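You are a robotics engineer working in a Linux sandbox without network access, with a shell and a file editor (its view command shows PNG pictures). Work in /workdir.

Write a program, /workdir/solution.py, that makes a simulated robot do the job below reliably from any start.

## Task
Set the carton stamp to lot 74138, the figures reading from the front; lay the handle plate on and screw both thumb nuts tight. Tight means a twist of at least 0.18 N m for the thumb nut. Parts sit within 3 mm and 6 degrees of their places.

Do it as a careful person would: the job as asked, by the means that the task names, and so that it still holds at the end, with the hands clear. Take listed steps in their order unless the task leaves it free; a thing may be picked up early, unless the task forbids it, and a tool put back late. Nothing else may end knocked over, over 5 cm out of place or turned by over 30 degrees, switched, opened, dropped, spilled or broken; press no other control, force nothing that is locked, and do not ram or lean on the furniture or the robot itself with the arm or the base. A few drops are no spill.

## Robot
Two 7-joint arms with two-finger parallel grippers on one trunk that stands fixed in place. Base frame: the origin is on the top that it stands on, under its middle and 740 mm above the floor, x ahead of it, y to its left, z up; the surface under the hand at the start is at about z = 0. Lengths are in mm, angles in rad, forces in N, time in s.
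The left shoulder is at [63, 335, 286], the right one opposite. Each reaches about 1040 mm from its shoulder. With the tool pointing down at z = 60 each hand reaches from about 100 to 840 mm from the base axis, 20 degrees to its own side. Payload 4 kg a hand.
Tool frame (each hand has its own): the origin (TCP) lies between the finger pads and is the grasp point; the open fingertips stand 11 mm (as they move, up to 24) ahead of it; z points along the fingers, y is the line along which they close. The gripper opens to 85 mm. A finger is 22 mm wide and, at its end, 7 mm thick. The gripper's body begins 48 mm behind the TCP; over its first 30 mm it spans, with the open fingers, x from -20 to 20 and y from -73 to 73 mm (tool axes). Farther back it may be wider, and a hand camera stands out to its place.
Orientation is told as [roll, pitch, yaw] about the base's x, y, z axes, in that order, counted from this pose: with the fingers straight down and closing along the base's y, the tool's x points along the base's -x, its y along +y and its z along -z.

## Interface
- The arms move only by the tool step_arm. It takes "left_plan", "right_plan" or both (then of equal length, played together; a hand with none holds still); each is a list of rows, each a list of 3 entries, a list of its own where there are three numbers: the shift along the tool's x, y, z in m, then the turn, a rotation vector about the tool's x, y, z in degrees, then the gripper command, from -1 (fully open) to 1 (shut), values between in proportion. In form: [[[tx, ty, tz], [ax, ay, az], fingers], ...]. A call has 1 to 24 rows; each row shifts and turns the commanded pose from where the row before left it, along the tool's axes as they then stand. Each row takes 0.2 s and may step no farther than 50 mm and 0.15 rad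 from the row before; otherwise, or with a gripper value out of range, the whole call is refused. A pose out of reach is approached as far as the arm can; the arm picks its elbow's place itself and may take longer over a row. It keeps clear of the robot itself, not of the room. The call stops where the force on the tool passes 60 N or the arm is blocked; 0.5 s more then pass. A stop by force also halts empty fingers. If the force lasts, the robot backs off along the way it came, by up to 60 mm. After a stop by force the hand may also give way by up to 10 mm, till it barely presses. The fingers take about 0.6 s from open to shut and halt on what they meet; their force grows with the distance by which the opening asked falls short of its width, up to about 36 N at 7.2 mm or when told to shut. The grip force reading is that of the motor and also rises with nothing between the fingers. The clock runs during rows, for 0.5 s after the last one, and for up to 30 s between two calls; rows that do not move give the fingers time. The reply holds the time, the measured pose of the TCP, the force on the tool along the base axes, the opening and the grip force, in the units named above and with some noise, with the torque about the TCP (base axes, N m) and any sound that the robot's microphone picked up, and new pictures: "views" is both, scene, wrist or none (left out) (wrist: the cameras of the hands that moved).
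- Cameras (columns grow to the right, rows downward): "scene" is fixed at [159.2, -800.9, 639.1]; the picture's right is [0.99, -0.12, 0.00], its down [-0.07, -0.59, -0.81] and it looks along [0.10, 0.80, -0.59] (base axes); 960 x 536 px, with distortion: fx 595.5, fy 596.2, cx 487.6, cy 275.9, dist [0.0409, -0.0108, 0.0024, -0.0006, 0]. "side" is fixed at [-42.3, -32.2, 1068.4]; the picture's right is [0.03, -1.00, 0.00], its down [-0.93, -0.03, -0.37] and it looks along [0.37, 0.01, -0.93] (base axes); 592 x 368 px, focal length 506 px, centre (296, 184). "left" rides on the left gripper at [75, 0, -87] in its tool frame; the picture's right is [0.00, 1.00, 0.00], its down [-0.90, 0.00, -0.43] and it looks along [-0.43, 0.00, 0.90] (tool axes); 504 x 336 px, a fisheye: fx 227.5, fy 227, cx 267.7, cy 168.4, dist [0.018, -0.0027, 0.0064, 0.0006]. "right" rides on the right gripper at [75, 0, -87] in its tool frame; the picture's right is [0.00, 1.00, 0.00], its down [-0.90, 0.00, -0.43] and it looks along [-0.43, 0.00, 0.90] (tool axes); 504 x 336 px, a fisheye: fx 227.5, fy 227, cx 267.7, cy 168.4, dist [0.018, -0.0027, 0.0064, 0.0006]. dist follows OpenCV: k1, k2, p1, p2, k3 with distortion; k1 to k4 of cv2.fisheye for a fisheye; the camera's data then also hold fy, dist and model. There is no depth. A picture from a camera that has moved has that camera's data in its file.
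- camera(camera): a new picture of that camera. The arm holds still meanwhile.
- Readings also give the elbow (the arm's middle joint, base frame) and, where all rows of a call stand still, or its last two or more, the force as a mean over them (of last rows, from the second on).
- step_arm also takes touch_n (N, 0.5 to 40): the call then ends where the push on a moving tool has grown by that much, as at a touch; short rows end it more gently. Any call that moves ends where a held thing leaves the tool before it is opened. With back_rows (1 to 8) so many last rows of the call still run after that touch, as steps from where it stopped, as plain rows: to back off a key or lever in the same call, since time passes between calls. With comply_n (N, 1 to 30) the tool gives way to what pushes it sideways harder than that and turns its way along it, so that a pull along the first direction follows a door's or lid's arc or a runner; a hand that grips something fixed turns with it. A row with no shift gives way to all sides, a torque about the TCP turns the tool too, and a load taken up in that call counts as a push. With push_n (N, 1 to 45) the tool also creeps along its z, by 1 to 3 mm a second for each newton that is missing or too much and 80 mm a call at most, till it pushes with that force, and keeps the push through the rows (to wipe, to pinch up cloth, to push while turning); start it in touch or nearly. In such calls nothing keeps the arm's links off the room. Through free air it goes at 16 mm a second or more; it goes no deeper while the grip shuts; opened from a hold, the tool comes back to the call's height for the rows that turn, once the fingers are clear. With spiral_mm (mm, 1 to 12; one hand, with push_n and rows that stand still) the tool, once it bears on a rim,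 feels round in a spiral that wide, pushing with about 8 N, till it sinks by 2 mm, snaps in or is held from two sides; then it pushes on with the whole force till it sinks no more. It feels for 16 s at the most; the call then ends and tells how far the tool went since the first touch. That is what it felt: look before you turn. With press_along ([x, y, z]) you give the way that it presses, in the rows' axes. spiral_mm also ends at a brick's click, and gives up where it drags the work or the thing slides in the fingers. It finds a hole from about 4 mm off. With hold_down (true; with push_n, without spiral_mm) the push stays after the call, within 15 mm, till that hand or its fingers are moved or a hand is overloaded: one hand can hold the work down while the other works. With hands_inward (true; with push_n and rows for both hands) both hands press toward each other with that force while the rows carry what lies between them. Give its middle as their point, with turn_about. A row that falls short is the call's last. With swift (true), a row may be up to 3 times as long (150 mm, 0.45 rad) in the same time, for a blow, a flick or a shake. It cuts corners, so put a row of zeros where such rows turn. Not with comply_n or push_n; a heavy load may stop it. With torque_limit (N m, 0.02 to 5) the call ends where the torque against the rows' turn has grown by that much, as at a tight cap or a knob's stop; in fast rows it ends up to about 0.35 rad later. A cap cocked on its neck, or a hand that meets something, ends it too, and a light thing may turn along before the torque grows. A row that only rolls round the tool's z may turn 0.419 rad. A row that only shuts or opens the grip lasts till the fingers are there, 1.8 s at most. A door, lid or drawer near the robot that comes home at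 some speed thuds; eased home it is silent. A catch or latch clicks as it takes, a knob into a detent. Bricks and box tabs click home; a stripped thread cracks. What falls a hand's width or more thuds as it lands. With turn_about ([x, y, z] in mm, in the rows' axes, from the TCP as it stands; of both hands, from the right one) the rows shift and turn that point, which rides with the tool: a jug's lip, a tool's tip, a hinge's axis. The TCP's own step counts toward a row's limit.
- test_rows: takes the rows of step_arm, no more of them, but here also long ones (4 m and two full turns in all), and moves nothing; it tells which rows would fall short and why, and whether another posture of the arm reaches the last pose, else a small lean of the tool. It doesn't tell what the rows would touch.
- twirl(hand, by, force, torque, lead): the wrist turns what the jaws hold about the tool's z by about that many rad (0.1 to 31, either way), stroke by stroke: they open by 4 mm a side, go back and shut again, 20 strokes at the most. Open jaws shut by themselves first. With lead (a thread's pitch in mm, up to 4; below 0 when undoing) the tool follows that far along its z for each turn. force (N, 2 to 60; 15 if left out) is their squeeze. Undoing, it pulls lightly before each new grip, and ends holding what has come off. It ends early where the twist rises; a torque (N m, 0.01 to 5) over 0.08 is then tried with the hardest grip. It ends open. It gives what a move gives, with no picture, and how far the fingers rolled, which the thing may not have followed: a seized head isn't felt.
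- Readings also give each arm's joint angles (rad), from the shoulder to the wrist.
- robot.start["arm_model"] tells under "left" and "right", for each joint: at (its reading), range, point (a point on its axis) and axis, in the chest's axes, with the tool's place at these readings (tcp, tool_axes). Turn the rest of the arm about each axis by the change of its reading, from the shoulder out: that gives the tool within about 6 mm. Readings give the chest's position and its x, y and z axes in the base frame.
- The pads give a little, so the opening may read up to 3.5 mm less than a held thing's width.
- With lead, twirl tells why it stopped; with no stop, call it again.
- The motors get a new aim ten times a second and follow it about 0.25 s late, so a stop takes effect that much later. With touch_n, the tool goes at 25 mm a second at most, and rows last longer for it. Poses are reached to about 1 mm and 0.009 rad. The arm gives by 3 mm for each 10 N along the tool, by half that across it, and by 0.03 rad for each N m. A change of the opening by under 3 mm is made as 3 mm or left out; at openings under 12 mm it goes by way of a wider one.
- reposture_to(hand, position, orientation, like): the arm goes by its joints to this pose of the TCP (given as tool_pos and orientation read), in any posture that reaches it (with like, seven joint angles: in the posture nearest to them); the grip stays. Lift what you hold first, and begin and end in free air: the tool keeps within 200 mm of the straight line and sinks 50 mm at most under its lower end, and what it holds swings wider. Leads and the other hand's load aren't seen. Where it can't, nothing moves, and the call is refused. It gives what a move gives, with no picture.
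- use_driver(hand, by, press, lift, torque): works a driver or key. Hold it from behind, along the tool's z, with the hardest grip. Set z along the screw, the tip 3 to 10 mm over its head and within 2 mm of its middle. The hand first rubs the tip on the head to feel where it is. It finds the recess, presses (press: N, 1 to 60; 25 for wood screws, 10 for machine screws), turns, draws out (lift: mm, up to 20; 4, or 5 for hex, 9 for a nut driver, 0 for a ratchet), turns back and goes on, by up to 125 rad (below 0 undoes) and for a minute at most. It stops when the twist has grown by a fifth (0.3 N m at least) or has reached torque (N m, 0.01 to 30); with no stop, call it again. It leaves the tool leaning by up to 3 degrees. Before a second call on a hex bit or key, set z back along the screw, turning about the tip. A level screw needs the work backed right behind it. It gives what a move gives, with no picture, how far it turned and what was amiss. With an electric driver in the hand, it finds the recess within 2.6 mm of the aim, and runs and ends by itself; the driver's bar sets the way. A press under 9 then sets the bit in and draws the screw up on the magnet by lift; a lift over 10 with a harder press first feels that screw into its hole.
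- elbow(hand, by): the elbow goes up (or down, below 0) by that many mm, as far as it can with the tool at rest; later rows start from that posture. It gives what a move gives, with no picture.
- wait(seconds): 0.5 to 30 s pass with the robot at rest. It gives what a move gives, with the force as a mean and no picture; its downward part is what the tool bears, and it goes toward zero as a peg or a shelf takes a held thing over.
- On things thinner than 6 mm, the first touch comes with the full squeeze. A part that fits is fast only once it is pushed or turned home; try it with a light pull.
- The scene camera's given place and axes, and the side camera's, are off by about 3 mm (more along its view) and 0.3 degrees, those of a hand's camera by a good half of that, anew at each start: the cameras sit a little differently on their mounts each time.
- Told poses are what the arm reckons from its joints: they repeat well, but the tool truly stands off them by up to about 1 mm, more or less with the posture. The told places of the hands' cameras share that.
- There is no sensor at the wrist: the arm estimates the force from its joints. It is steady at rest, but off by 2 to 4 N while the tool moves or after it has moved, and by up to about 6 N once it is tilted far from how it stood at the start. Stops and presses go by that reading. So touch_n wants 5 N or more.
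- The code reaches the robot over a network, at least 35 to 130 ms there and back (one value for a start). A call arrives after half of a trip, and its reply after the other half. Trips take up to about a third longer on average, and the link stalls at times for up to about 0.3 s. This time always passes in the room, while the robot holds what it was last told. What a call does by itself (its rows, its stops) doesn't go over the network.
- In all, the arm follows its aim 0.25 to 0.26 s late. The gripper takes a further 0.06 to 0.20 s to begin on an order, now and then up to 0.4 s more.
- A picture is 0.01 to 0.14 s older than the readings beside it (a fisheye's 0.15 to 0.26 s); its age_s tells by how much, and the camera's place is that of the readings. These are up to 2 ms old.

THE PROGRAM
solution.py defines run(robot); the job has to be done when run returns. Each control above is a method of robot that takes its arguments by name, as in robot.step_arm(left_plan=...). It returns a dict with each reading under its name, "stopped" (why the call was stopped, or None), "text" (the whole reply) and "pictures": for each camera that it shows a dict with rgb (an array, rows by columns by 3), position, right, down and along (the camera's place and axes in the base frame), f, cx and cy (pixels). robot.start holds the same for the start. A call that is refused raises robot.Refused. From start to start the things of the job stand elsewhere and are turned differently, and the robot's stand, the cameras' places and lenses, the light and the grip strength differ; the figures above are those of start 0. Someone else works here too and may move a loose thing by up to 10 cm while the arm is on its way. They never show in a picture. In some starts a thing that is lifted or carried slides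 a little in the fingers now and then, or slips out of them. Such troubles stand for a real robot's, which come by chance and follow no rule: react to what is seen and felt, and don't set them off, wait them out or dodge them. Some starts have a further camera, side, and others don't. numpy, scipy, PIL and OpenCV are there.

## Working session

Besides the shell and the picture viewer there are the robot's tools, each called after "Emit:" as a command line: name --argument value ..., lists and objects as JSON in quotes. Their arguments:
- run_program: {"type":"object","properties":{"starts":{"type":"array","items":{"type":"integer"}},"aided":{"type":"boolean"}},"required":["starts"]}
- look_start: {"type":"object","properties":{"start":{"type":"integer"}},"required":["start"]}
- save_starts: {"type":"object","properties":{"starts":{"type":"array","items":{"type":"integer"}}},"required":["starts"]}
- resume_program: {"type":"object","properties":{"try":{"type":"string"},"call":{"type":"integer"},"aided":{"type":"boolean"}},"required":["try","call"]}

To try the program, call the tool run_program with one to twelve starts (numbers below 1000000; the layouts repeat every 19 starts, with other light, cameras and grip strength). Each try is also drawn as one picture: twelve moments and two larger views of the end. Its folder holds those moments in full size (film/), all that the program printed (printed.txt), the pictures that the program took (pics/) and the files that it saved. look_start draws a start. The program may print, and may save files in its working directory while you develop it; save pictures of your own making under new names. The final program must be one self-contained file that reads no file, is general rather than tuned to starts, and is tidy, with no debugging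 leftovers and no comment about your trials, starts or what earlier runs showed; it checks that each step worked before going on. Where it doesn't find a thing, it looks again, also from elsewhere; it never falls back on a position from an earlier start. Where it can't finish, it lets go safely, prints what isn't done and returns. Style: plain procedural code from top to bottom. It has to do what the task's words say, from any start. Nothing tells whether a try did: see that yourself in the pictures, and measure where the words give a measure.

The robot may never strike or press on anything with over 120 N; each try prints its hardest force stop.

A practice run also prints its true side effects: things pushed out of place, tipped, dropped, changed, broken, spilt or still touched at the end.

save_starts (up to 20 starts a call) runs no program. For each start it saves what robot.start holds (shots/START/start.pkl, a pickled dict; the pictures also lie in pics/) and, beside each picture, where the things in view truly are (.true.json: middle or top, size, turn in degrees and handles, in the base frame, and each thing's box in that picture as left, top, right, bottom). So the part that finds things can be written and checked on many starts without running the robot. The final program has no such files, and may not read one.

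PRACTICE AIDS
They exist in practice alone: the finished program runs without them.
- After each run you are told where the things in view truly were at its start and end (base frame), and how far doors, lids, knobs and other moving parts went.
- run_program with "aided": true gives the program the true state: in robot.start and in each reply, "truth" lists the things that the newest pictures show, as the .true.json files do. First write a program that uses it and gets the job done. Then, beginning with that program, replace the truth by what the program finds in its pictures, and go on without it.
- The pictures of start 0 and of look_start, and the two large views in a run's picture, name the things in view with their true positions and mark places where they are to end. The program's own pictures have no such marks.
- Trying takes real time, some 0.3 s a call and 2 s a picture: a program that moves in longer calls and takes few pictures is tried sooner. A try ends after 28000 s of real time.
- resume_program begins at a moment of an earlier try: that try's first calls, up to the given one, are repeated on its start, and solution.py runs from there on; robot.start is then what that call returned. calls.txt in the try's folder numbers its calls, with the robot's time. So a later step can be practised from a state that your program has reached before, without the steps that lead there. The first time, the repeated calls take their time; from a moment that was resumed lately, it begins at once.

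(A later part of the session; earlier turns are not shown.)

```bash
cd /workdir && cat dev/p6_handle.py dev/p7_job.py
```

```text
# ---------------------------------------------------------------- taking and putting down

HOVER = 50.0


def grasps_of(kind, holds, pitches, offsets):
    """Tool poses in a thing's frame, with the width between the fingers, a cost, and whether the hold is straight from above.

    A hold is a turn of the closing line, its middle, its width and its cost; an offset tells how far the
    fingertips lie aside of and beyond that middle, and what that costs."""
    rows = [(pose(turn @ about(Y, np.radians(pitch)) @ DOWN, centre) @ shift(aside, 0, deep - fingertip(width)),
             width, cost + extra, pitch == 0 and cost == 0 and (aside, deep) == offsets[0][:2])
            for turn, centre, width, cost in holds for pitch in pitches for aside, deep, extra in offsets]
    frames, widths, costs, straight = map(np.array, zip(*rows))
    fits = np.zeros(len(rows), bool)
    for width in set(widths):
        fits[widths == width] = hand_clearance(shift(0, 0, 500) @ frames[widths == width], width + 3, thing_boxes(dict(kind=kind, frame=shift(0, 0, 500)))) > 0
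    return dict(frames=frames[fits], widths=widths[fits], costs=costs[fits], straight=straight[fits])


GRASPS = dict(
    type=grasps_of("type", [(turn @ about(Z, half), *hold) for half in (0, np.pi) for turn, *hold in
                    ((np.eye(3), (0, 0, 10.6), 25.7, 0), (about(Z, np.pi / 2), (0, 0, 10.6), 19.3, 0.1),
                     (np.eye(3), (0, 0, -11), 19.6, 0.8), (about(Z, np.pi / 2), (0, 0, -11), 15.2, 0.8), (about(X, np.pi / 2), (0, 0, 0), 38.8, 1.2))], range(-180, 180, 15),
                   [(0, 3, 0.2), (0, 8, 0), (4, 6, 0.3), (-4, 6, 0.3), (4, 1, 0.7), (-4, 1, 0.7), (0, -2, 1.0)]),
    nut=grasps_of("nut", [(about(Z, i * np.pi / 12), (0, 0, 2), 27.8, 0) for i in range(24)], range(-180, 180, 15),
                  [(0, 6, 0), (0, 3, 0.4), (0, 0, 1.2)]),
    plate=grasps_of("plate", [(about(Z, i * np.pi / 2), (0, 0, 17), 32.0, 0.1 * (i % 2 == 0)) for i in range(4)], range(-105, 106, 15),
                    [(0, 15, 0), (0, 9, 0.3), (5, 9, 0.6), (-5, 9, 0.6)]))
STANCES = dict(type=[(np.eye(3), 0)] + [(about(axis, np.pi / 2), 4) for axis in (X, Y, -X, -Y)],
               nut=[(np.eye(3), 0), (about(X, np.pi / 2), 6), (about(X, -np.pi / 2), 6)], plate=[(np.eye(3), 0), (about(X, 1.5), 4), (about(X, -1.5), 4)])


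def free_stands(thing):
    """Poses in which a thing can be stood on a free part of the table, and their costs."""
    kind, holder = thing["kind"], world["holder"][:3, 3]
    boxes = boxes_of([thing]) + world["tall"] + stand_boxes() + column_boxes("left") + column_boxes("right")
    spots = np.array(list(itertools.product(range(140, 540, 20), range(-480, 481, 20), [5.0])))
    room = np.min([box_distance(spots, *part) for part in boxes], 0)
    costs = (np.linalg.norm(spots - thing["frame"][:3, 3], axis=1) + np.linalg.norm(spots - holder, axis=1)) / 500 - np.minimum(room, 80) / 60
    costs += 1.5 * sum(~in_reach(hand, pose(DOWN, spots + 35 * Z)) for hand in HANDS) + 0.3 * int(thing["tries"]) * state["random"].random(len(spots))
    chosen = []
    for i in np.argsort(costs):
        if room[i] > 42 and all(np.linalg.norm(spots[i] - spots[j]) > 55 for j in chosen):
            chosen.append(i)
    rows = [(pose(about(Z, yaw) @ turn, spots[i]), costs[i] + extra) for i in chosen[:16] for turn, extra in STANCES[kind]
            for yaw in np.arange(12) * np.pi / 6]
    frames, costs = map(np.array, zip(*rows))
    frames[:, 2, 3] -= lowest(SHAPES[kind], frames)
    clear = clearance(moved_spheres(shift(0, 0, 20) @ frames, outline_spheres(kind)), [(shift(0, 0, 20) @ frame, half) for frame, half in boxes]) > 12
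    return frames[clear], costs[clear]


def closed_clearance(tools, widths, spare, boxes):
    """The hand's clearance at tool poses and on the way up from them, with the fingers so much wider than each width."""
    gaps = np.zeros(len(tools))
    for width in np.unique(widths):
        above = pose(place=np.outer((0, 12, 28, HOVER), Z))[:, None] @ tools[widths == width]
        gaps[widths == width] = hand_clearance(above, width + spare, boxes).min(0)
    return gaps


def usable_grasps(hand, thing, straight):
    """The grasps by which a hand can take a thing where it is, with the opening for each."""
    grasps = GRASPS[thing["kind"]]
    tools = thing["frame"] @ grasps["frames"]
    keep = (tools[:, 2, 2] < -0.35) & in_reach(hand, tools) & (grasps["straight"] | (not straight))
    frames, widths, costs, tools = grasps["frames"][keep], grasps["widths"][keep], grasps["costs"][keep], tools[keep]
    boxes = obstacles(hand, [thing])
    spares = np.array([20, 14, 8])
    gaps = np.minimum([closed_clearance(tools, widths, spare, boxes + thing_boxes(thing)) for spare in spares],
                      closed_clearance(tools, widths, 0, boxes))
    risks = 0.25 * np.maximum(5 - gaps, 0) + 0.04 * (20 - spares[:, None]) + 100 * (gaps < 1)
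    costs = costs + risks.min(0) + 0.5 * (np.pi - lean(tools))
    keep = costs < 50
    return frames[keep], widths[keep], (widths + spares[risks.argmin(0)])[keep], costs[keep]


def placing_costs(hand, thing, tools, widths):
    """What it costs to let a thing go at each tool pose; infinite where the hand cannot."""
    boxes = obstacles(hand, [thing])
    gaps = np.minimum(closed_clearance(tools, widths, 0, boxes), closed_clearance(tools, widths, 14, boxes))
    return np.where(gaps > 1.5, 0.2 * np.maximum(8 - gaps, 0), np.inf)


def transfer_path(hand, pick, place, long_way):
    """The way that a hand would take with a thing, in a fixed number of poses."""
    corners = [shift(0, 0, HOVER) @ pick, pick, lifted(pick, 150), lifted(place, 150), shift(0, 0, -20) @ place]
    legs = [glide(a, b, steps, long_way and steps > 9) for a, b, steps in zip(corners, corners[1:], (1, 3, 22, 4))]
    return np.concatenate([corners[:1], legs[0], legs[1], bowed(hand, legs[2]), legs[3]])


def plan(thing, goals, goal_costs, straight):
    """The best way for one hand to take a thing to one of the goals: hand, grasp, opening, path and posture; or None."""
    options = []
    for hand in HANDS:
        frames, widths, openings, costs = usable_grasps(hand, thing, straight)
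        costs = costs + 0.7 * int(thing["tries"]) * (state["random"].random(len(costs)) + state["random"].random())
        picks, places = thing["frame"] @ frames, goals[:, None] @ frames
        costs = goal_costs[:, None] + costs + 0.5 * (np.pi - lean(places)) + 0.2 * apart(picks, places)[1]
        pairs = np.argwhere((places[..., 2, 2] < -0.35) & in_reach(hand, places))
        pairs = pairs[hand_clearance(places[tuple(pairs.T)], 30, []) > 0] if len(pairs) else pairs
        pairs = pairs[np.argsort(costs[tuple(pairs.T)])][:4000]
        for first in range(0, len(pairs), 400):
            goal, grasp = pairs[first:first + 400].T
            total = costs[goal, grasp] + placing_costs(hand, thing, places[goal, grasp], widths[grasp])
            best = [(i, long_way) for i in np.argsort(total)[:20] if np.isfinite(total[i]) for long_way in (False, True)]
            if not best:
                continue
            paths = np.array([transfer_path(hand, picks[grasp[i]], places[goal[i], grasp[i]], long_way) for i, long_way in best])
            blocked_ways = hand_clearance(paths[:, 4:-4], 30, obstacles(hand)).min(1) < 8
            cost, index, joints = best_path(hand, paths, [total[i] + 0.5 * long_way + 2 * shut for (i, long_way), shut in zip(best, blocked_ways)])
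            if np.isfinite(cost):
                i = best[index][0]
                options.append(dict(cost=cost, hand=hand, grasp=frames[grasp[i]], width=widths[grasp[i]], opening=openings[grasp[i]],
                                    goal=goals[goal[i]], path=paths[index], joints=joints))
                break
    return min(options, key=lambda option: option["cost"], default=None)


def is_holding(hand, thing):
    return thing["width"] - 5 < gap_of(hand) < thing["width"] + 3


def look_in_hand(hand):
    """See whether the held thing has slid or turned between the fingers; returns the view."""
    thing, view = state[hand]["thing"], painted(snap(hand))
    kind, axes, before = thing["kind"], view["tool"][:3, :3], view["tool"] @ thing["held"]
    if not is_holding(hand, thing):
        raise Trouble(f"the {kind} has left the fingers")
    thing["frame"] = before
    steady = dict(type=(0.7, 0.2, 0.2, 0.004, 0.01, 0.004), nut=(0.7, 0.2, 0.2, 0.01, 0.01, 0.004), plate=(2, 0.2, 2, 0.1, 0.1, 0.1))[kind]
    loose = dict(type=(1, 0.2, 4, 0.004, 0.15, 0.004), nut=(1, 0.2, 4, 0.1, 0.15, 0.004), plate=(4, 0.2, 4, 0.2, 0.5, 0.2))[kind]
    pivot, screens = view["tool"] @ shift(0, 0, 18), screens_round(thing)
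    turns = (0, -0.2, 0.2) + (-0.5, 0.5, -0.9, 0.9) * (kind == "plate")
    guesses = [shift(0, 0, -slide) @ pivot @ pose(about(Y, turn)) @ inverse(pivot) @ before for turn in turns for slide in (0, 3, 7)]
    fits = [(*align(SHAPES[kind], before, [view], (4, 3, 2, 1.5, 1.5), steady, screens, axes), 0.12)]
    fits += [(*align(SHAPES[kind], guess, [view], (5, 4, 3, 2, 1.5, 1.5), loose, screens, axes), 0) for guess in guesses]
    frame, quality, _ = max(fits, key=lambda fit: fit[1] + fit[2] - 0.1 * apart(fit[0], before)[1])
    dbg("  in hand", kind, (frame[:3, 3] - before[:3, 3]) @ axes, np.degrees(rotvec(axes.T @ frame[:3, :3] @ before[:3, :3].T @ axes)), round(quality, 2), round(fits[0][1], 2), frame[:3, 3])
    if quality > 0.2:
        thing.update(frame=frame, held=inverse(view["tool"]) @ frame)
    state[hand]["load"] = moved_spheres(thing["held"], outline_spheres(kind))
    return view


def reach_round(thing, choice):
    """Bring the open fingers round a thing by a planned grasp, after seeing that it is still where it was."""
    hand, kind, views, planned = choice["hand"], thing["kind"], thing["views"], thing["frame"]
    rest(OTHER[hand])
    set_gap(hand, choice["opening"])
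    go(hand, choice["path"], choice["joints"])
    view = painted(snap(hand))
    world["views"], thing["views"] = [view], []
    frame = refit(kind, [planned], [view, view] + views, [thing])[0]
    if kind == "nut" or frame[:3, 0] @ planned[:3, 0] < 0:  # the shapes look the same when turned about their z
        spin = heading(frame[:3, :3].T @ planned[:3, 0])
        frame = frame @ pose(about(Z, spin if kind == "nut" else np.pi))
    if not bears_out(view, thing, frame, 0.24) or apart(frame, planned)[0] > 7 or apart(frame, planned)[1] > 0.25:
        raise Trouble(f"the {kind} is no longer where it was")
    tool = frame @ choice["grasp"]
    move(hand, [shift(0, 0, HOVER - 12) @ tool])
    thing.update(frame=frame, held=inverse(choice["grasp"]), width=choice["width"])
    state[hand]["thing"], world["views"] = thing, []
    if follow(hand, [steered(hand, tool)], 20, touch_n=10):
        raise Trouble(f"the fingers met something on their way down to the {kind}")
    return tool


def take(thing, choice):
    """Take a thing up by a planned grasp."""
    hand, tool = choice["hand"], reach_round(thing, choice)
    off = (thing["frame"][:3, 3] - spot(tool_of(hand), thing["held"][:3, 3])) @ tool[:3, :3]
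    thing["held"] = shift(off[0], 0, off[2]) @ thing["held"]
    fingers(hand, 0)
    if not is_holding(hand, thing):
        raise Trouble(f"the fingers did not close on the {thing['kind']}")
    forget(thing)
    move(hand, [shift(0, 0, 12) @ state[hand]["aim"], shift(0, 0, HOVER) @ state[hand]["aim"]], 20)
    look_in_hand(hand)


def carry_to(hand, goals, costs):
    """Bring the held thing to a little above the cheapest goal that the arm can get it to; returns that goal's index."""
    thing = state[hand]["thing"]
    tools = goals @ inverse(thing["held"])
    costs = costs + 0.5 * (np.pi - lean(tools)) + 0.2 * apart(tools, state[hand]["aim"])[1]
    order = [i for i in np.argsort(costs) if tools[i, 2, 2] < -0.3 and in_reach(hand, tools[i])]
    if order:
        costs[order] += placing_costs(hand, thing, tools[order], np.full(len(order), thing["width"]))
    for i in sorted(order, key=lambda i: costs[i])[:15]:
        path = np.array([shift(0, 0, 25) @ tools[i], shift(0, 0, -20 * (goals[i, 2, 3] > 45)) @ tools[i]])
        way = way_to(hand, path) if np.isfinite(costs[i]) else None
        if way is not None:
            move(hand, way)
            return i
    raise Trouble(f"the {hand} hand cannot bring the {thing['kind']} where it is wanted")


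def release(hand):
    """Open the fingers, note where that leaves the thing, and draw the hand up."""
    thing, state[hand]["thing"], state[hand]["load"], world["views"] = state[hand]["thing"], None, NO_LOAD, []
    thing["views"] = []
    if not is_known(thing):
        thing.update(frame=tool_of(hand) @ thing["held"], lost=not is_holding(hand, thing))
        world["things"].append(thing)
    fingers(hand, max(thing["width"] + 14, gap_of(hand)))
    move(hand, [shift(0, 0, 8) @ state[hand]["aim"], shift(0, 0, HOVER) @ state[hand]["aim"]], 25)


def stand_down(hand, planned=None):
    """Stand the held thing on a free part of the table and let it go."""
    thing = state[hand]["thing"]
    goals, costs = free_stands(thing)
    if planned is not None:
        goals, costs = np.concatenate([goals, [planned]]), np.r_[costs, costs.min() - 3]
    goal = goals[carry_to(hand, goals, costs)]
    look_in_hand(hand)
    tool = goal @ inverse(thing["held"])
    move(hand, [shift(0, 0, 20) @ tool])
    follow(hand, [shift(0, 0, 6) @ tool], 5, touch_n=6) or follow(hand, [shift(0, 0, -0.5) @ tool], 1.5, touch_n=6)
    release(hand)


def let_go(hand):
    """Free a hand after a trouble: what it still carries is stood on the table, or else lowered where it is."""
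    thing = state[hand]["thing"]
    if thing is None:
        return
    state["readings"] = state["robot"].wait(seconds=1)
    if not is_known(thing) and is_holding(hand, thing):
        try:
            move(hand, [lifted(state[hand]["aim"], 130)])
            look_in_hand(hand)
            return stand_down(hand)
        except Trouble as trouble:
            print(trouble)
        if state[hand]["thing"] and is_holding(hand, thing):
            follow(hand, [shift(0, 0, 25 - tool_of(hand)[2, 3]) @ state[hand]["aim"]], 5, touch_n=6)
    if state[hand]["thing"]:
        release(hand)


# ---------------------------------------------------------------- the steps of the job

NEEDED = dict(type=len(LOT), plate=1, nut=2)
ENTRY = dict(type=20.9, plate=23.0, nut=7.8)  # how far a thing sinks from the rim or the stud's tip to its seat
TWIST = 0.3  # N m; well over the 0.18 that count as tight


def own_seats(thing):
    """The seats at which a thing may belong, in the holder's frame."""
    seats = SEATS[thing["kind"]]
    return seats if thing["kind"] != "type" else seats[[figure == thing["figure"] for figure in LOT]]


def sits_at(thing, seat):
    """Whether a thing has been seen in a seat; a nut may be anywhere on the thread."""
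    local = inverse(world["holder"] @ seat) @ thing["frame"]
    depth = local[2, 3] + THREAD_LENGTH / 2 * (thing["kind"] == "nut")
    height, tilt = dict(type=(2.5, 0.1), plate=(2.5, 0.03), nut=(7, 0.2))[thing["kind"]]
    facing = dict(type=local[0, 0], plate=abs(local[0, 0]), nut=1)[thing["kind"]]
    return bool(thing["views"]) and np.hypot(*local[:2, 3]) < 3.5 and abs(depth) < height and lean(local) < tilt and facing > 0.99


def seated(kind):
    return [thing for thing in things_of(kind) if any(sits_at(thing, seat) for seat in own_seats(thing))]


def free_seats(thing):
    """The poses in the holder's frame in which a thing can be put in now."""
    others = [other["frame"] for other in things_of(thing["kind"]) if other is not thing]
    seats = [seat for seat in own_seats(thing) if all(apart(world["holder"] @ seat, other)[0] > 14 for other in others)]
    turns = dict(type=1, plate=2, nut=24)[thing["kind"]]
    return np.array([seat @ pose(about(Z, 2 * np.pi * i / turns)) for seat in seats for i in range(turns)])


def loose(kind):
    """The things of a kind that may be needed and are not in their seats, the likeliest to succeed first."""
    things = [thing for thing in things_of(kind) if not any(thing is other for other in seated(kind))]
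    if kind == "type":
        spares = [thing for thing in things if thing["figure"] and thing["figure"] not in LOT]
        racked = [thing for thing in things if apart(world["rack"] @ POCKETS, thing["frame"])[0].min() < 5]
        unclear = [thing for thing in racked if not thing["figure"] and len(spares) < COUNTS["type"] - len(LOT)]
        things = [thing for thing in things if not any(thing is other for other in spares + unclear)]
    return sorted(things, key=lambda thing: thing["tries"] + 0.5 * (not is_upright(thing)))


def stand_anew(thing):
    """Stand a thing on a free part of the table, upright if one move can do that; False if no hand can take it."""
    goals, costs = free_stands(thing)
    distance, angle = apart(goals, thing["frame"])
    for stance in (lean(goals) < 0.1, lean(goals) > 0.1):
        chosen = stance & ((distance > 25) | (angle > 0.4))
        choice = plan(thing, goals[chosen], costs[chosen], False)
        if choice:
            dbg("staging", thing["kind"], choice["hand"], round(choice["cost"], 1), choice["opening"], choice["width"], choice["goal"][:3, 3], np.degrees(lean(choice["goal"])).round(), np.degrees(np.pi - lean(choice["path"][[1, -1]])))
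            take(thing, choice)
            stand_down(choice["hand"], choice["goal"])
            thing["tries"] += 0.3
            return True
    return False


def make_room(thing):
    """Move the nearest other loose part of the job away from a thing that no hand can get at."""
    others = [other for kind in NEEDED for other in loose(kind) if other is not thing and other["views"]
              and np.hypot(*(other["frame"] - world["holder"])[:2, 3]) > STUD_SPAN + 5]
    gaps = [min(box_distance(middle(thing), *part) for part in thing_boxes(other)) for other in others]
    if not any(gaps[i] < 70 and stand_anew(others[i]) for i in np.argsort(gaps)):
        thing["views"] = []
        raise Trouble(f"no hand can take the {thing['kind']} where it lies")


def refit_holder(view, held):
    """Place the holder as this camera sees it now, so that the errors of camera and arm cancel."""
    screens = [part for thing in world["things"] + [held] for part in thing_boxes(thing)]
    frame, quality = align(SHAPES["holder"], world["holder"], [view], (4, 3, 2, 1.5, 1.5), (2, 2, 0.1, 1e-3, 1e-3, 0.02), screens)
    dbg("  holder", frame[:3, 3], np.degrees(heading(frame[:3, 0])).round(2), round(quality, 2))
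    frame[2, 3] = HOLDER_TOP
    if quality > 0.35:
        world["holder"] = frame


def insert(hand, seat):
    """Lower the held thing into its seat; where it meets the rim or a stud's tip, the hand feels round for the way in."""
    thing = state[hand]["thing"]
    entry = ENTRY[thing["kind"]]

    def tool_at(rise):
        return shift(0, 0, rise) @ world["holder"] @ seat @ inverse(thing["held"])

    def is_in():
        dbg("  DEPTH", thing["kind"], tool_of(hand)[:3, 3] - tool_at(0)[:3, 3])
        return tool_of(hand)[2, 3] < tool_at(0.45 * entry)[2, 3]

    for _ in range(3):
        for rise in (12, 6):
            refit_holder(look_in_hand(hand), thing)
            move(hand, [steered(hand, tool_at(entry + rise))], 15)
        move(hand, [steered(hand, tool_at(entry + 3))])
        follow(hand, [steered(hand, tool_at(-1))], 2, touch_n=6)
        if not is_in() and is_holding(hand, thing):
            note(hand, state["robot"].step_arm(**{hand + "_plan": [[[0, 0, 0], [0, 0, 0], 1]] * 2}, push_n=8, spiral_mm=3))
        if is_in() or not is_holding(hand, thing):
            return release(hand)
        move(hand, [shift(0, 0, 25) @ state[hand]["aim"]], 10)
    raise Trouble(f"the {thing['kind']} does not go into its seat")


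def fit_in(thing):
    """Take a thing to its seat if a hand can do so with a hold from straight above; else bring it nearer to that."""
    seats = free_seats(thing)
    goals = shift(0, 0, ENTRY[thing["kind"]] + 2) @ world["holder"] @ seats.reshape(-1, 4, 4)
    choice = plan(thing, goals, np.zeros(len(goals)), True)
    if choice:
        dbg("direct", thing["kind"], thing["figure"], choice["hand"], round(choice["cost"], 1), choice["opening"])
        take(thing, choice)
        insert(choice["hand"], seats[carry_to(choice["hand"], goals, np.zeros(len(goals)))])
    elif not stand_anew(thing):
        make_room(thing)


def fit_next(kind):
    """One step toward having the things of a kind in their seats; True once they are."""
    if len(seated(kind)) >= NEEDED[kind]:
        return True
    for thing in loose(kind):
        if thing["tries"] < 5:
            try:
                fit_in(thing)
            except Trouble:
                thing["tries"] += 1
                raise
            return False
    print(f"a {kind} is missing; looking over the table again")
    world["things"] = [thing for thing in world["things"] if thing["kind"] != kind] + seated(kind)
    world["views"] = []
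    take_stock(survey_anew())
    return False


def wind(nut, angle):
    """Turn a nut on its stud by that angle at most (below 0 undoes it); True if it came to be tight on the way."""
    choice = plan(nut, nut["frame"] @ pose(about(Z, np.arange(24) * np.pi / 12)), np.zeros(24), True)
    nut["tries"] += 0.2
    if not choice:
        nut["views"] = []
        raise Trouble("no hand can get at the nut on its stud")
    hand, calls = choice["hand"], int(np.ceil(abs(angle) / 20))
    reach_round(nut, choice)
    for _ in range(calls):
        reply = note(hand, state["robot"].twirl(hand=hand, by=angle / calls, torque=TWIST if angle > 0 else 2 * TWIST, lead=THREAD_PITCH * np.sign(angle)))
        nut["frame"] = shift(0, 0, -THREAD_PITCH * np.sign(angle) * abs(reply.get("fingers rolled", 0)) / (2 * np.pi)) @ nut["frame"]
        if reply["stopped"]:
            break
    release(hand)
    examine(nut)
    if reply["stopped"] and "torque asked" not in reply["stopped"] or not any(nut is other for other in seated("nut")):
        raise Trouble(f"the nut did not turn on its stud as it should ({reply['stopped']})")
    return bool(reply["stopped"])


def start_nuts():
    """One step toward having both nuts on their studs and run down to just over the plate, which one alone would lever up."""
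    for nut in seated("nut"):
        rise = nut["frame"][2, 3] - NUT_SEAT
        dbg("nut rise", rise)
        if rise > 2.8:
            wind(nut, 2 * np.pi * (THREAD_LENGTH - 0.45 if rise > THREAD_LENGTH - 2 else rise - 1.3) / THREAD_PITCH)
            return False
    return fit_next("nut")


def tighten_nuts():
    """Tighten the nuts in turn; True if both hold the twist and the plate lies flat. If it does not, the low nut is eased."""
    if not start_nuts():
        return False
    high, low = sorted(seated("nut"), key=lambda nut: -nut["frame"][2, 3])
    if not all(wind(nut, 18) for nut in (high, low, high)):
        return False
    if not things_of("plate"):
        take_stock(survey_anew())
    for plate in things_of("plate"):
        slope = examine(plate) and plate["frame"][2, 0] * np.sign(plate["frame"][:3, 0] @ (high["frame"] - low["frame"])[:3, 3])
        dbg("plate slope", np.degrees(slope), plate["frame"][:3, 3])
        if abs(slope) > 0.02:
            lever = STUD_SPAN - 2.5 * SLOT_PITCH
            wind(low if slope > 0 else high, -2 * np.pi * (lever * abs(slope) + 0.3) / THREAD_PITCH)
            return False
    return bool(seated("plate"))


def keep_at(step, tries):
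    """Repeat a step until it tells that its part of the job is done; before each, free the hands and check what has moved."""
    for _ in range(tries):
        try:
            for hand in HANDS:
                let_go(hand)
            for thing in [thing for thing in world["things"] if not thing["views"]]:
                examine(thing)
            if step():
                return True
        except (Trouble, state["robot"].Refused) as trouble:
            print(trouble)
    return False


def run(robot):
    begin(robot)
    steps = [(f"set the types to {LOT}", lambda: fit_next("type"), 45), ("lay the handle plate on", lambda: fit_next("plate"), 16),
             ("screw the thumb nuts on", start_nuts, 24), ("tighten the thumb nuts", tighten_nuts, 8)]
    try:
        take_stock(survey())
        while steps and keep_at(*steps[0][1:]):
            steps.pop(0)
    except (Trouble, robot.Refused) as trouble:
        print(trouble)
    for hand in HANDS:
        keep_at(lambda: rest(hand) or True, 1) if "holder" in world else None
    print("Not done: " + "; ".join(step[0] for step in steps) if steps else f"The stamp is set to lot {LOT}, with both nuts tight.")
```

```bash
cd /workdir && cat dev/p4_things.py dev/p5_seek.py
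```

```text
# ---------------------------------------------------------------- the things of the job

SLOT_PITCH, STUD_SPAN, HOLDER_TOP, STUD_TOP = 21.0, 80.0, 28.0, 69.0
THREAD_PITCH, THREAD_LENGTH, NUT_SEAT = 1.25, 7.5, 61.2
SEATS = dict(  # in the holder's frame; a nut's is where it rests on the start of the thread
    type=pose(place=[(SLOT_PITCH * i, 0, -1.5) for i in range(-2, 3)]), plate=shift(0, 0, 50)[None],
    nut=pose(place=[(x, 0, NUT_SEAT + THREAD_LENGTH - HOLDER_TOP) for x in (-STUD_SPAN, STUD_SPAN)]))
LEAFLET_SLOPE = pose(about(X, np.radians(60.5)))
SHAPES = dict(
    type=dict(make_shape([(cuboid(19.3, 25.7, 1.8, 19.4), "ivory"), (cuboid(15.2, 19.6, -17.6, 1.8), "ivory"),
                          (cuboid(14.2, 18.2, -19.4, -17.6), "red")]), print_above=2),
    nut=make_shape([(lathe((27.8, -3.5), (27.8, 7.5)), "dark"), (lathe((19, -7.5), (19, -3.5)), "dark")],
                   [ring(8, 7.5, sides=12), ring(8, -7.5, sides=12)[::-1]], outline_paint="bore"),
    plate=make_shape([(cuboid(192, 26.2, -32, -24.3), "steel"), (lathe((21, -24.3), (17.5, -10)), "red"),
                      (lathe((17.5, -10), (17.5, -5), (30, 10), (32, 17), (30.4, 24), (22, 30), (10, 32)), "red")],
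                     [ring(8.2, z, x, sides=12)[::way] for x in (-STUD_SPAN, STUD_SPAN) for z, way in ((-24.3, 1), (-32, -1))], 4),
    holder=make_shape([(cuboid(192, 36.2, -5, 0), "steel")], [oblong(16.5, 20.4, 0, SLOT_PITCH * i) for i in range(-2, 3)]),
    cradle=make_shape([(cuboid(236, 96, 0, 23), "blue")], spacing=6),
    board=make_shape([(cuboid(210, 150, 0, 8), "slate")], spacing=6),
    rack=make_shape([(cuboid(210, 130, 0, 8), "slate"), (cuboid(192, 112, 8, 22), "wood")], spacing=6),
    leaflet=make_shape([(carry(LEAFLET_SLOPE, cuboid(420, 305, -1, 0, y=152.5)), "paper")], spacing=12))
FIGURES = {  # the middle lines of the printed strokes
    "0": [[(0, 7.6), (-2.6, 6.5), (-3.6, 3), (-3.6, -0.5), (-2.6, -4), (0, -5), (2.6, -4), (3.6, -0.5), (3.6, 3), (2.6, 6.5), (0, 7.6)]],
    "1": [[(-3.3, 5), (0.5, 7.6), (0.5, -4.7)], [(-3.8, -4.7), (4.2, -4.7)]],
    "2": [[(-3.6, 5), (-2.3, 7), (0, 7.6), (2.6, 6.8), (3.5, 4.5), (2, 2), (-2, -1.5), (-3.7, -4.7), (4, -4.7)]],
    "3": [[(-3.5, 5.2), (-2, 7.2), (0, 7.6), (2.6, 7), (3.5, 4.7), (2.3, 2.3), (-0.5, 1.5)],
          [(-0.5, 1.5), (2.7, 0.6), (3.9, -2), (2.7, -4.4), (0, -5), (-2.4, -4.4), (-3.7, -2.5)]],
    "4": [[(2.4, -5.2), (2.4, 7.8), (-4.3, -1.9), (4.6, -1.9)]],
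    "5": [[(3.5, 7.5), (-2.9, 7.5), (-3.3, 1.6), (0.5, 3.2), (3, 2), (3.9, -1), (2.8, -4.2), (0, -5), (-2.3, -4.4), (-3.6, -2.6)]],
    "7": [[(-4, 7.5), (4, 7.5), (0.5, 1.5), (-1, -5.2)]],
    "8": [[(0, 1.6), (-2.7, 2.6), (-3.5, 5), (-2.4, 7.1), (0, 7.7), (2.4, 7.1), (3.5, 5), (2.7, 2.6), (0, 1.6)],
          [(0, 1.6), (-3, 0.5), (-3.9, -2), (-2.7, -4.4), (0, -5.1), (2.7, -4.4), (3.9, -2), (3, 0.5), (0, 1.6)]]}
LEVEL, RESTING = (20, 20, 1, 1e-3, 1e-3, 0.3), (20, 20, 0.15, 1e-3, 1e-3, 0.5)
POCKETS = pose(place=list(itertools.product((-75, -25, 25, 75), (-35, 35), [30.6])))
LOOK_DISTANCE = dict(plate=230, nut=170, type=170)
CELL = 3.0
FLOOR = np.dstack(np.meshgrid(np.arange(0, 850, CELL), np.arange(-800, 800, CELL), indexing="ij"))


def floor_map(views, z):
    """The paints on a level plane, averaged over the views with the nearer ones counting more, and where they are known."""
    points, total, weight = np.dstack([FLOOR, np.full(FLOOR.shape[:2], z)]), 0, 0
    for view in views:
        pixels = project(view, points)
        nearness = (400 / np.linalg.norm(points - view["camera"][:3, 3], axis=2))[..., None] ** 4
        total = total + nearness * sample(view["paints"], pixels)
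        weight = weight + nearness * sample(view["known"], pixels)[..., None]
    return dict(zip(PAINTS, np.moveaxis(total / (weight + 0.03), 2, 0).astype(np.float32)), known=weight[..., 0] > 0.02)


def matches(paint, size, band, count, hollow=False):
    """The places and turns at which a map best shows an oblong (or its rim alone) against its surroundings."""
    reach = int((np.hypot(*size) / 2 + band) / CELL) + 1
    offsets = np.dstack(np.meshgrid(*[np.arange(-reach, reach + 1) * CELL] * 2, [0], indexing="ij"))
    yaws, responses = np.linspace(-np.pi, 0, 48 if size[0] > 60 else 4, endpoint=False), []
    for yaw in yaws:
        beyond = (np.abs(offsets @ about(Z, yaw))[..., :2] - np.array(size) / 2).max(2)
        inner, outer = (beyond <= 0) & (beyond > -band), (beyond > 0) & (beyond < band)
        outer |= hollow & (beyond <= -band) & (beyond > -2 * band)
        responses.append(cv2.filter2D(paint, -1, inner / inner.sum() - outer / outer.sum()) / 2)
    return peaks_of(np.max(responses, 0), yaws[np.argmax(responses, 0)], count)


def dark_discs(shade, count):
    """The places at which a map shows a disc of a nut's size that is darker than what lies on every side of it."""
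    offsets = np.dstack(np.meshgrid(*[np.arange(-8, 9) * CELL] * 2))
    radius, steps = np.linalg.norm(offsets, axis=2), []
    for angle in np.arange(8) * np.pi / 4:
        sector = np.cos(heading(offsets) - angle) > 0.9
        inner, outer = sector & (np.abs(radius - 9) < 3.5), sector & (np.abs(radius - 20) < 3.5)
        steps.append(cv2.filter2D(shade, -1, inner / inner.sum() - outer / outer.sum()))
    return peaks_of(np.tanh(4 * np.sort(steps, 0)[:4].mean(0)), np.zeros(shade.shape), count)


def peaks_of(match, yaw, count):
    peaks = np.argwhere(match == ndimage.maximum_filter(match, 7))
    peaks = peaks[np.argsort(-match[tuple(peaks.T)])[:count]]
    return [(match[i, j], pose(about(Z, yaw[i, j]), (*FLOOR[i, j], 0))) for i, j in peaks]


def find_furniture(kind, views, guesses):
    """The best of several guesses at a big thing on the table, fitted to the views."""
    fits = [(*align(SHAPES[kind], frame, views, (6, 5, 4, 3, 2, 2, 1.5), LEVEL), match) for match, frame in guesses]
    frame, quality, match = max(fits, key=lambda fit: fit[1] + fit[2])
    dbg(kind, frame[:3, 3], np.degrees(heading(frame[:3, 0])).round(1), np.array([quality, match]), np.array([f[1] + f[2] for f in fits]))
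    if quality < 0.25 or match < 0.2:
        raise Trouble(f"the {kind} is not found")
    return frame


def walls(floor):
    """Walls are taken to stand where the table ends, ahead and to the left."""
    wood, boxes = ndimage.binary_opening(floor["wood"] > 0.2, np.ones((5, 5))), []
    for axis in (0, 1):
        end = FLOOR[..., axis].mean(1 - axis)[np.flatnonzero(wood.sum(1 - axis) * CELL > 90)].max()
        boxes.append(box(np.eye(4), np.eye(3)[axis] * (end + 40) + 500 * Z, 3000 - 2900 * np.eye(3)[axis]))
    return boxes


def footprint(boxes, margin):
    """The cells of the floor map that lie under or near the boxes."""
    points = np.dstack([FLOOR, np.zeros(FLOOR.shape[:2])])
    return np.any([box_distance(points + frame[2, 3] * Z, frame, half) < margin for frame, half in boxes], 0)


def clutter(views):
    """Boxes round whatever else lies on the table."""
    floor = floor_map(views, 30)
    other = floor["known"] & (floor["wood"] < -0.5) & ~footprint(world["low"] + world["tall"], 35) & (FLOOR[..., 0] > 60)
    labels, count = ndimage.label(ndimage.binary_opening(other, np.ones((15, 15))))
    cells = [FLOOR[labels == i + 1] for i in range(count)]
    oblongs = [cv2.minAreaRect(part.astype(np.float32)) for part in cells]
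    return [box(pose(about(Z, np.radians(angle)), (*centre, 40)), (0, 0, 0), (*size, 80)) for centre, size, angle in oblongs]


def facing_paint(frame, points, paint, views):
    """Of a pose and its half turn, the one that has the points on that paint."""
    frames = (frame, frame @ pose(about(Z, np.pi)))
    return max(frames, key=lambda turned: sum(sample(view["paints"], project(view, carry(turned, points)))[:, PAINTS.index(paint)].sum() for view in views))


def map_furniture(views):
    """Find the cradle with the holder, the rack, the parts board and the leaflet, and note them as obstacles."""
    floor = floor_map(views, 8)
    cradle = find_furniture("cradle", views, matches(floor_map(views, 23)["blue"], (236, 96), 20, 2))
    board = find_furniture("board", views, matches(floor["slate"] * (floor["blue"] < 0.8), (210, 150), 20, 4))
    rack = find_furniture("rack", views, matches(-floor["wood"], (210, 130), 9, 4, hollow=True))
    leaflet = find_furniture("leaflet", views, [(match, frame @ pose(about(Z, np.pi * (frame[0, 1] < 0))) @ shift(0, -50, 0))
                                                for match, frame in matches(floor["paper"], (420, 100), 20, 6)])
    holder = max((align(SHAPES["holder"], cradle @ shift(x, y, HOLDER_TOP), views, (3, 2, 2, 1.5), LEVEL)
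                  for x, y in itertools.product((-4, 0, 4), repeat=2)), key=lambda fit: fit[1])[0]
    holder[2, 3] = HOLDER_TOP
    holder = facing_paint(holder, oblong(12, 1, 0, y=-15), "red", views)
    board = facing_paint(board, oblong(110, 36, 18, y=35), "wood", views)
    board[2, 3] = rack[2, 3] = 0
    world.update(holder=holder, rack=rack)
    world["tall"] = [box(leaflet @ LEAFLET_SLOPE, (0, 153, -10), (426, 312, 26)), box(leaflet, (0, 140, 60), (426, 120, 120))]
    world["tall"] += walls(floor_map(views, 0))
    world["low"] = [box(holder, (0, 0, -16.5), (236, 96, 23)), box(holder, (0, 0, -8), (192, 36, 16)),
                    box(rack, (0, 0, 4), (210, 130, 8)), box(rack, (0, 0, 11), (192, 112, 22)),
                    box(board, (0, 0, 4), (210, 150, 8))]
    for side in (1, -1):
        world["low"] += [box(holder, (side * STUD_SPAN, 0, 20.5), (7, 7, 41)), box(board, (side * 55, 35, 9), (10, 50, 18)),
                         box(board, (side * 35, -40, 9), (6, 6, 18))]
    for view in views:
        painted(view)
    world["clutter"] = clutter(views)
    world["low"] += world["clutter"]


def thing_boxes(thing):
    frame = thing["frame"]
    if thing["kind"] == "nut":
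        return [box(frame @ pose(about(Z, i * np.pi / 3)), (0, 0, 0), (25, 14, 15)) for i in range(3)]
    return [box(frame, (corners.max(0) + corners.min(0)) / 2, np.ptp(corners, axis=0)) for corners in SHAPES[thing["kind"]]["corners"]]


def outline_spheres(kind):
    """Points on a thing's edges, as spheres without size."""
    points = SHAPES[kind]["edges"][:, :3]
    return np.pad(points[::len(points) // 70 + 1], ((0, 0), (0, 1)))


def guessed_turns(kind):
    """Ways in which a loose thing may stand, lie or lean."""
    tilts, yaws = dict(type=((0, 40, 90, 135, 180), 18), nut=((0, 20, 45, 90, 180), 8), plate=((0, 90), 24))[kind]
    turns = [about(Z, 2 * np.pi * i / yaws) @ about(axis, np.radians(tilt)) for tilt in tilts for i in range(yaws)
             for axis in ((X, Y) if kind == "type" and tilt % 180 else (X,))
             if tilt % 180 or (i < yaws / 2 and kind != "nut") or i == 0]
    return np.array(turns)


def levelled(frame):
    """The pose with its most nearly upright axis set upright."""
    upright = np.arange(3) == np.abs(frame[2, :3]).argmax()
    up = frame[:3, :3] @ upright * np.sign(frame[2, :3] @ upright)
    turn = rot(unit(np.cross(up, Z)) * np.arccos(min(up[2], 1)))
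    return pose(turn @ frame[:3, :3], frame[:3, 3])


def supports(place, radius):
    """The heights at which a thing could rest at that place."""
    found = [(box_distance(np.r_[place[:2], frame[2, 3]], frame, half * [1, 1, 100]), frame[2, 3] + half[2]) for frame, half in world["low"]]
    ground = max([0] + [top for distance, top in found if distance < -radius])
    return {ground} | {top for distance, top in found if distance < radius and top > ground}


def boxes_of(but=()):
    """The low furniture and the loose things as boxes."""
    return world["low"] + [part for thing in world["things"] if not any(thing is other for other in but) for part in thing_boxes(thing)]


def berths(kind):
    """The poses in which the rack or the holder would keep a thing of a kind."""
    seats = world["holder"] @ SEATS[kind]
    return np.concatenate([seats, *dict(type=[world["rack"] @ POCKETS], nut=[shift(0, 0, -THREAD_LENGTH) @ seats], plate=[])[kind]])


def refit(kind, guesses, views, but=()):
    """Fit a loose thing's edges from each guess, both freely and resting level: the best pose and its quality."""
    shape, place, fits = SHAPES[kind], guesses[0][:3, 3], []
    screens = [(frame, half) for frame, half in boxes_of(but) if box_distance(place, frame, half) < 150]
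    for guess in guesses:
        fits.append((*align(shape, guess, views, (5, 4, 3, 2, 2, 1.5), screens=screens), 0.0))
        for level in (levelled(guess), levelled(fits[-1][0])):
            for height in supports(level[:3, 3], 60 if kind == "plate" else 8):
                rise = height - lowest(shape, level)
                if abs(rise) < 8:
                    fit = align(shape, shift(0, 0, rise) @ level, views, (4, 3, 2, 2, 1.5), RESTING, screens)
                    fits.append((*fit, 0.1 if kind == "type" and level[2, 2] > 0.9 else 0.05))
    for berth in berths(kind):
        if apart(np.array(guesses), berth)[0].min() < 15:
            slack = dict(type=(3, 3, 0.15, 1e-3, 1e-3, 0.03), nut=(3, 3, 3, 1e-3, 1e-3, 1e-3), plate=(3, 3, 1, 0.01, 0.02, 0.02))[kind]
            fits.append((*align(shape, berth, views, (5, 4, 3, 2, 1.5), slack, screens, berth[:3, :3]), 0.2 if kind == "type" else 0.1))
    frames, quality, bonus = (np.array(column) for column in zip(*fits))
    room = clearance(moved_spheres(frames, outline_spheres(kind)), screens)
    unlikely = np.maximum(np.abs(room) - 1.5, 0) * (bonus == 0)
    best = np.argmax(quality + bonus + 0.3 * paint_score(shape, frames, views) - 0.04 * unlikely)
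    return frames[best], quality[best]


def poses_near(kind, place):
    """Guesses at the pose of a loose thing near a place."""
    offsets = np.array(list(itertools.product((-7, 0, 7), repeat=3)))[::1 if kind == "nut" else 2]
    frames = pose(guessed_turns(kind)[:, None], place + offsets).reshape(-1, 4, 4) @ shift(0, 0, -14 * (kind == "plate"))
    frames[:, 2, 3] -= np.minimum(lowest(SHAPES[kind], frames), 0)
    return frames


def locate(kind, place, views, but=(), guesses=()):
    """The pose of a loose thing near a place, and how well the views agree with it."""
    frames, guesses = poses_near(kind, place), list(guesses)
    stances = np.round(lean(frames) / 0.8)
    for stance in np.unique(stances):
        guesses += search(SHAPES[kind], frames[stances == stance], views, 3, 0.07 if kind == "plate" else 0.15)
    return refit(kind, guesses, views, but)


def middle(thing):
    """The point by which a thing is sought and looked at: the plate's knob, or else its centre."""
    return spot(thing["frame"], (0, 0, 14 * (thing["kind"] == "plate")))


def showing(views, place, but=()):
    """The views in which a place can be seen, the nearest first."""
    boxes = [part for part in boxes_of(but) if box_distance(place, *part) > 12]
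    views = [view for view in views if sample(view["known"], project(view, place + cuboid(20, 20, 0, 0))).mean() > 0.7
             and not blocked(view["camera"][:3, 3], place, boxes)]
    return sorted(views, key=lambda view: np.linalg.norm(view["camera"][:3, 3] - place))


def shows_well(view, place, kind, but=()):
    """Whether a view is from near by and has all of a thing at that place in sight, away from the picture's rim."""
    sight = place - view["camera"][:3, 3]
    near = np.linalg.norm(sight) < LOOK_DISTANCE[kind] + 65 and unit(sight) @ view["camera"][:3, 2] > 0.65
    return near and sample(view["known"], project(view, place + cuboid(26, 26, -12, 20))).min() > 0.5 and bool(showing([view], place, but))


def blobs(kind, views, near):
    """Places where the views show a patch of a kind's paint and size, with how clearly they do."""
    heights, sunk = dict(type=((20, 39, 50), 15), nut=((13, 21, 36, 70), 5), plate=((22, 45, 66, 98), 10))[kind]
    spots, found = [], []
    for z in heights:
        floor = floor_map(views, z)
        peaks = dark_discs(floor["shade"], 30) if kind == "nut" else matches(floor["red"], [15 if kind == "type" else 28] * 2, 10, 30)
        peaks += matches(floor["ivory"], (20, 20), 10, 30) if kind == "type" else []
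        spots += [(match, frame[:3, 3] + (z - sunk) * Z) for match, frame in peaks]
    for match, place in sorted(spots, key=lambda spot: -spot[0]):
        wanted = place[1] > -700 if near is None else np.linalg.norm((place - near)[:2]) < 150
        if match > 0.3 and wanted and all(np.linalg.norm(place - other) > 14 for _, other in found):
            found.append((match, place))
    return found[:40]


def is_taken(place):
    """Whether something that is already known stands at a place."""
    boxes = [part for thing in world["things"] for part in thing_boxes(thing)] + world["tall"] + world["clutter"]
    return min(box_distance(place, *part) for part in boxes) < 4


def sightings(kind, views, count, near=None):
    """So many of the likeliest places of things of a kind that are not yet known, as rough records."""
    shape, rough, found = SHAPES[kind], [], []
    for match, place in blobs(kind, views, near):
        seeing = [] if is_taken(place) else showing(views, place)[:3]
        if seeing:
            rough.append((match + 0.5 * paint_score(shape, poses_near(kind, place)[::2], seeing).max(), match, place, seeing))
    for _, match, place, seeing in sorted(rough, key=lambda entry: -entry[0]):
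        if len(found) < count + 3 and all(np.linalg.norm(place - middle(thing)) > 20 for thing in found):
            frame, quality = locate(kind, place, seeing)
            paint = paint_score(shape, frame[None], seeing)[0]
            score = match + max(paint, 0.1) * min(quality, 0.55) * 2
            thing = dict(kind=kind, frame=frame, score=score, views=[], figure=None, tries=0)
            if not is_taken(middle(thing)) and all(np.linalg.norm(middle(thing) - middle(other)) > 18 for other in found):
                found.append(thing)
    return sorted(found, key=lambda thing: -thing["score"])[:count]


def figure_picture(strokes):
    """A type's top as it should look, two pixels to the mm."""
    picture = np.zeros((22 * 8 + 4, 15 * 8 + 4), np.float32)
    for line, width in [(line, 17) for line in strokes] + [([(-6.3, -10.2), (6.3, -10.2)], 9)]:
        cv2.polylines(picture, [(np.array(line) * [8, -8] + [62, 82]).astype(np.int32)], False, 1, width)
    return -cv2.GaussianBlur(picture, (0, 0), 5)[2::4, 2::4]


def read_figure(frame, views):
    """The figure on a type's top (None if it is unclear), and the type's pose with y toward the figure's head."""
    across, down = np.meshgrid(np.arange(-19, 20) / 2, np.arange(-24, 29) / 2)
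    face = np.dstack([across, -down, np.full(across.shape, 19.4)])
    frames, scores, weight = (frame, frame @ pose(about(Z, np.pi))), np.zeros((2, len(FIGURES))), 1e-6
    for view in views:
        sight = view["camera"][:3, 3] - frame[:3, 3]
        worth = max(unit(sight) @ frame[:3, 2] - 0.3, 0) * (170 / np.linalg.norm(sight)) ** 2
        if worth and sample(view["open"], project(view, carry(frame, face))).min() > 0.9:
            weight += worth
            for i, turned in enumerate(frames):
                seen = np.log(sample(view["smooth"], project(view, carry(turned, face))).sum(2) + 20)
                ink = -cv2.morphologyEx(seen, cv2.MORPH_BLACKHAT, np.ones((9, 9), np.uint8))
                scores[i] += [worth * cv2.matchTemplate(ink, figure_picture(strokes), cv2.TM_CCOEFF_NORMED).max() for strokes in FIGURES.values()]
    turn, index = np.unravel_index(scores.argmax(), scores.shape)
    second, best = np.sort(scores.ravel())[-2:] / weight
    dbg("figure", list(FIGURES)[index], np.array([best, second, weight]))
    return list(FIGURES)[index] if best > 0.79 and best > second + 0.05 and weight > 0.2 else None, frames[turn]


# ---------------------------------------------------------------- finding the things

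COUNTS = dict(plate=1, nut=2, type=8)
SURVEY_HEIGHT = 330


def forget(thing):
    world["things"] = [other for other in world["things"] if other is not thing]


def is_known(thing):
    return any(other is thing for other in world["things"])


def things_of(kind):
    return [thing for thing in world["things"] if thing["kind"] == kind]


def overview(hand, places, yaw):
    """Views from high above those of the places that the hand can get to."""
    views = []
    set_gap(hand, FULL_GAP)
    for x, y in places:
        tool = pose(about(Z, yaw) @ DOWN, (x, y, SURVEY_HEIGHT))
        cost, _, joints = best_path(hand, tool[None, None], [0])
        if np.isfinite(cost) and hand_clearance(tool[None], FULL_GAP, obstacles(hand))[0] > 15:
            try:
                go(hand, tool[None], joints)
                views.append(snap(hand))
            except Trouble as trouble:
                print(trouble)
    return views


def survey_anew():
    """Views of the whole table, from other places each time."""
    number = state["surveys"] = state["surveys"] + 1
    views, stagger = [], 45 * (number % 3)
    for hand in sorted(HANDS, key=resting):
        side = 1 if hand == "left" else -1
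        rest(OTHER[hand])
        places = [(380 - 110 * ((i + number) % 2), side * (stagger + 130 * i - 40)) for i in range(5)]
        views += overview(hand, places, side * np.pi / 2 * (1 if number % 2 else -1))
    return [painted(view) for view in views]


def survey():
    """Look over the table with both hands, learn the cameras' colours and mounts, and map the furniture."""
    start, views = state["robot"].start, []
    reach = max(tool_of("left")[1, 3], state["left"]["arm"]["points"][0, 1]) + 100
    world["tall"] = [box(np.eye(4), (0, reach + 50, 500), (3000, 100, 3000))]  # until the walls have been seen
    firsts = {hand: view_of(hand, start["pictures"][hand], tool_of(hand), gap_of(hand)) for hand in HANDS}
    for hand, places, yaw in (("right", [(330, -110), (250, -240), (380, -370), (300, -500)], np.pi / 2),
                              ("left", [(330, 300), (250, 170), (380, 40)], -np.pi / 2)):
        if tool_of(hand)[2, 3] < SURVEY_HEIGHT - 20:
            move(hand, [lifted(state[hand]["aim"], SURVEY_HEIGHT)])
        own = overview(hand, places, yaw) + [firsts[hand]]
        state[hand]["table"] = table_colour(own)
        calibrate(hand, own)
        views += own
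    for _ in range(4):
        try:
            map_furniture([painted(view) for view in views])
            return views
        except Trouble as trouble:
            print(trouble)
            views += survey_anew()
    raise Trouble("the stamp's cradle, rack, board and leaflet are not all found")


def screens_round(thing):
    """The boxes that may hide a part of a thing."""
    return [part for part in boxes_of([thing]) if box_distance(thing["frame"][:3, 3], *part) < 150]


def bears_out(view, thing, frame, least):
    """Whether a view shows at least that share of a thing's edges, and its paints, in that pose."""
    shape = SHAPES[thing["kind"]]
    quality = align(shape, frame, [view], (2, 1.5), (1, 1, 1, 0.02, 0.02, 0.02), screens_round(thing))[1]
    paint = paint_score(shape, frame[None], [view])[0]
    dbg("    agree", thing["kind"], frame[:3, 3], round(np.degrees(lean(frame)), 1), np.array([quality, paint]))
    return quality > least and paint > dict(type=-0.35, nut=0.1, plate=-0.3)[thing["kind"]]


def close_views(thing):
    """The newest few near views that show a thing, no two from the same direction."""
    place, chosen = middle(thing), []
    for view in reversed(world["views"]):
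        sight = unit(view["camera"][:3, 3] - place)
        if all(sight @ unit(other["camera"][:3, 3] - place) < 0.9 for other in chosen) and shows_well(view, place, thing["kind"], [thing]):
            chosen.append(view)
    return chosen[:3]


def is_upright(thing):
    return lean(thing["frame"]) < np.radians(50)


def agree_on(thing, views, least):
    """Note the pose and the figure of a thing if the views agree on one."""
    frame = locate(thing["kind"], middle(thing), views, [thing], [thing["frame"]])[0]
    if not all([bears_out(view, thing, frame, least) for view in views]):
        return False
    figure, frame = read_figure(frame, views) if thing["kind"] == "type" else (None, frame)
    thing.update(frame=frame, views=views, figure=figure)
    return True


def pin_down(thing):
    """Look at a thing from near by until the views agree on its pose and show its figure; False if they do not agree."""
    kind, looks, thing["views"] = thing["kind"], [], []
    while True:
        views = close_views(thing)
        agreed = any(agree_on(thing, views[:count], 0.33 - 0.03 * len(looks)) for count in range(len(views), 1, -1))
        if agreed and (kind != "type" or thing["figure"] or not is_upright(thing)) or len(looks) > 3 + bool(thing["views"]):
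            return bool(thing["views"])
        try:
            looks.append(look_at(middle(thing), LOOK_DISTANCE[kind], views + looks[-2:], thing["frame"][:3, 2] if agreed else None, [thing]))
        except Trouble as trouble:
            print(trouble)
            return bool(thing["views"])
        world["views"].append(looks[-1])


def seek_near(thing):
    """Find a thing again that has left its place for another near by; it is forgotten if it is not there."""
    forget(thing)
    place, world["views"] = middle(thing) * [1, 1, 0], []
    for _ in range(2):
        world["views"].append(look_at(place, 340, world["views"]))
    for other in sightings(thing["kind"], world["views"], 2, place):
        dbg("  near", other["frame"][:3, 3], other["score"])
        thing["frame"] = other["frame"]
        world["things"].append(thing)
        if other["score"] > 0.6 and pin_down(thing):
            return True
        forget(thing)
    return False


def examine(thing):
    """Pin a thing down where it was last seen, or else wherever it has got to near by; False if it is gone."""
    try:
        return not thing.pop("lost", False) and pin_down(thing) or seek_near(thing)
    except Trouble as trouble:
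        print(trouble)
        return False


def take_stock(views):
    """Find in the views the things that are not known, and examine them."""
    missing = {kind: count - len(things_of(kind)) for kind, count in COUNTS.items() if count > len(things_of(kind))}
    candidates = {}
    for kind, count in missing.items():
        candidates[kind] = sightings(kind, views, count + 2)
        world["things"] += candidates[kind][:count]
    for kind, count in missing.items():
        for thing in candidates[kind]:
            if not is_known(thing):
                if count == 0 or is_taken(middle(thing)):
                    continue
                world["things"].append(thing)
            count -= examine(thing)
            dbg("stock", kind, thing["frame"][:3, 3], round(np.degrees(lean(thing["frame"]))), thing["figure"], round(thing["score"], 2), bool(thing["views"]))
```

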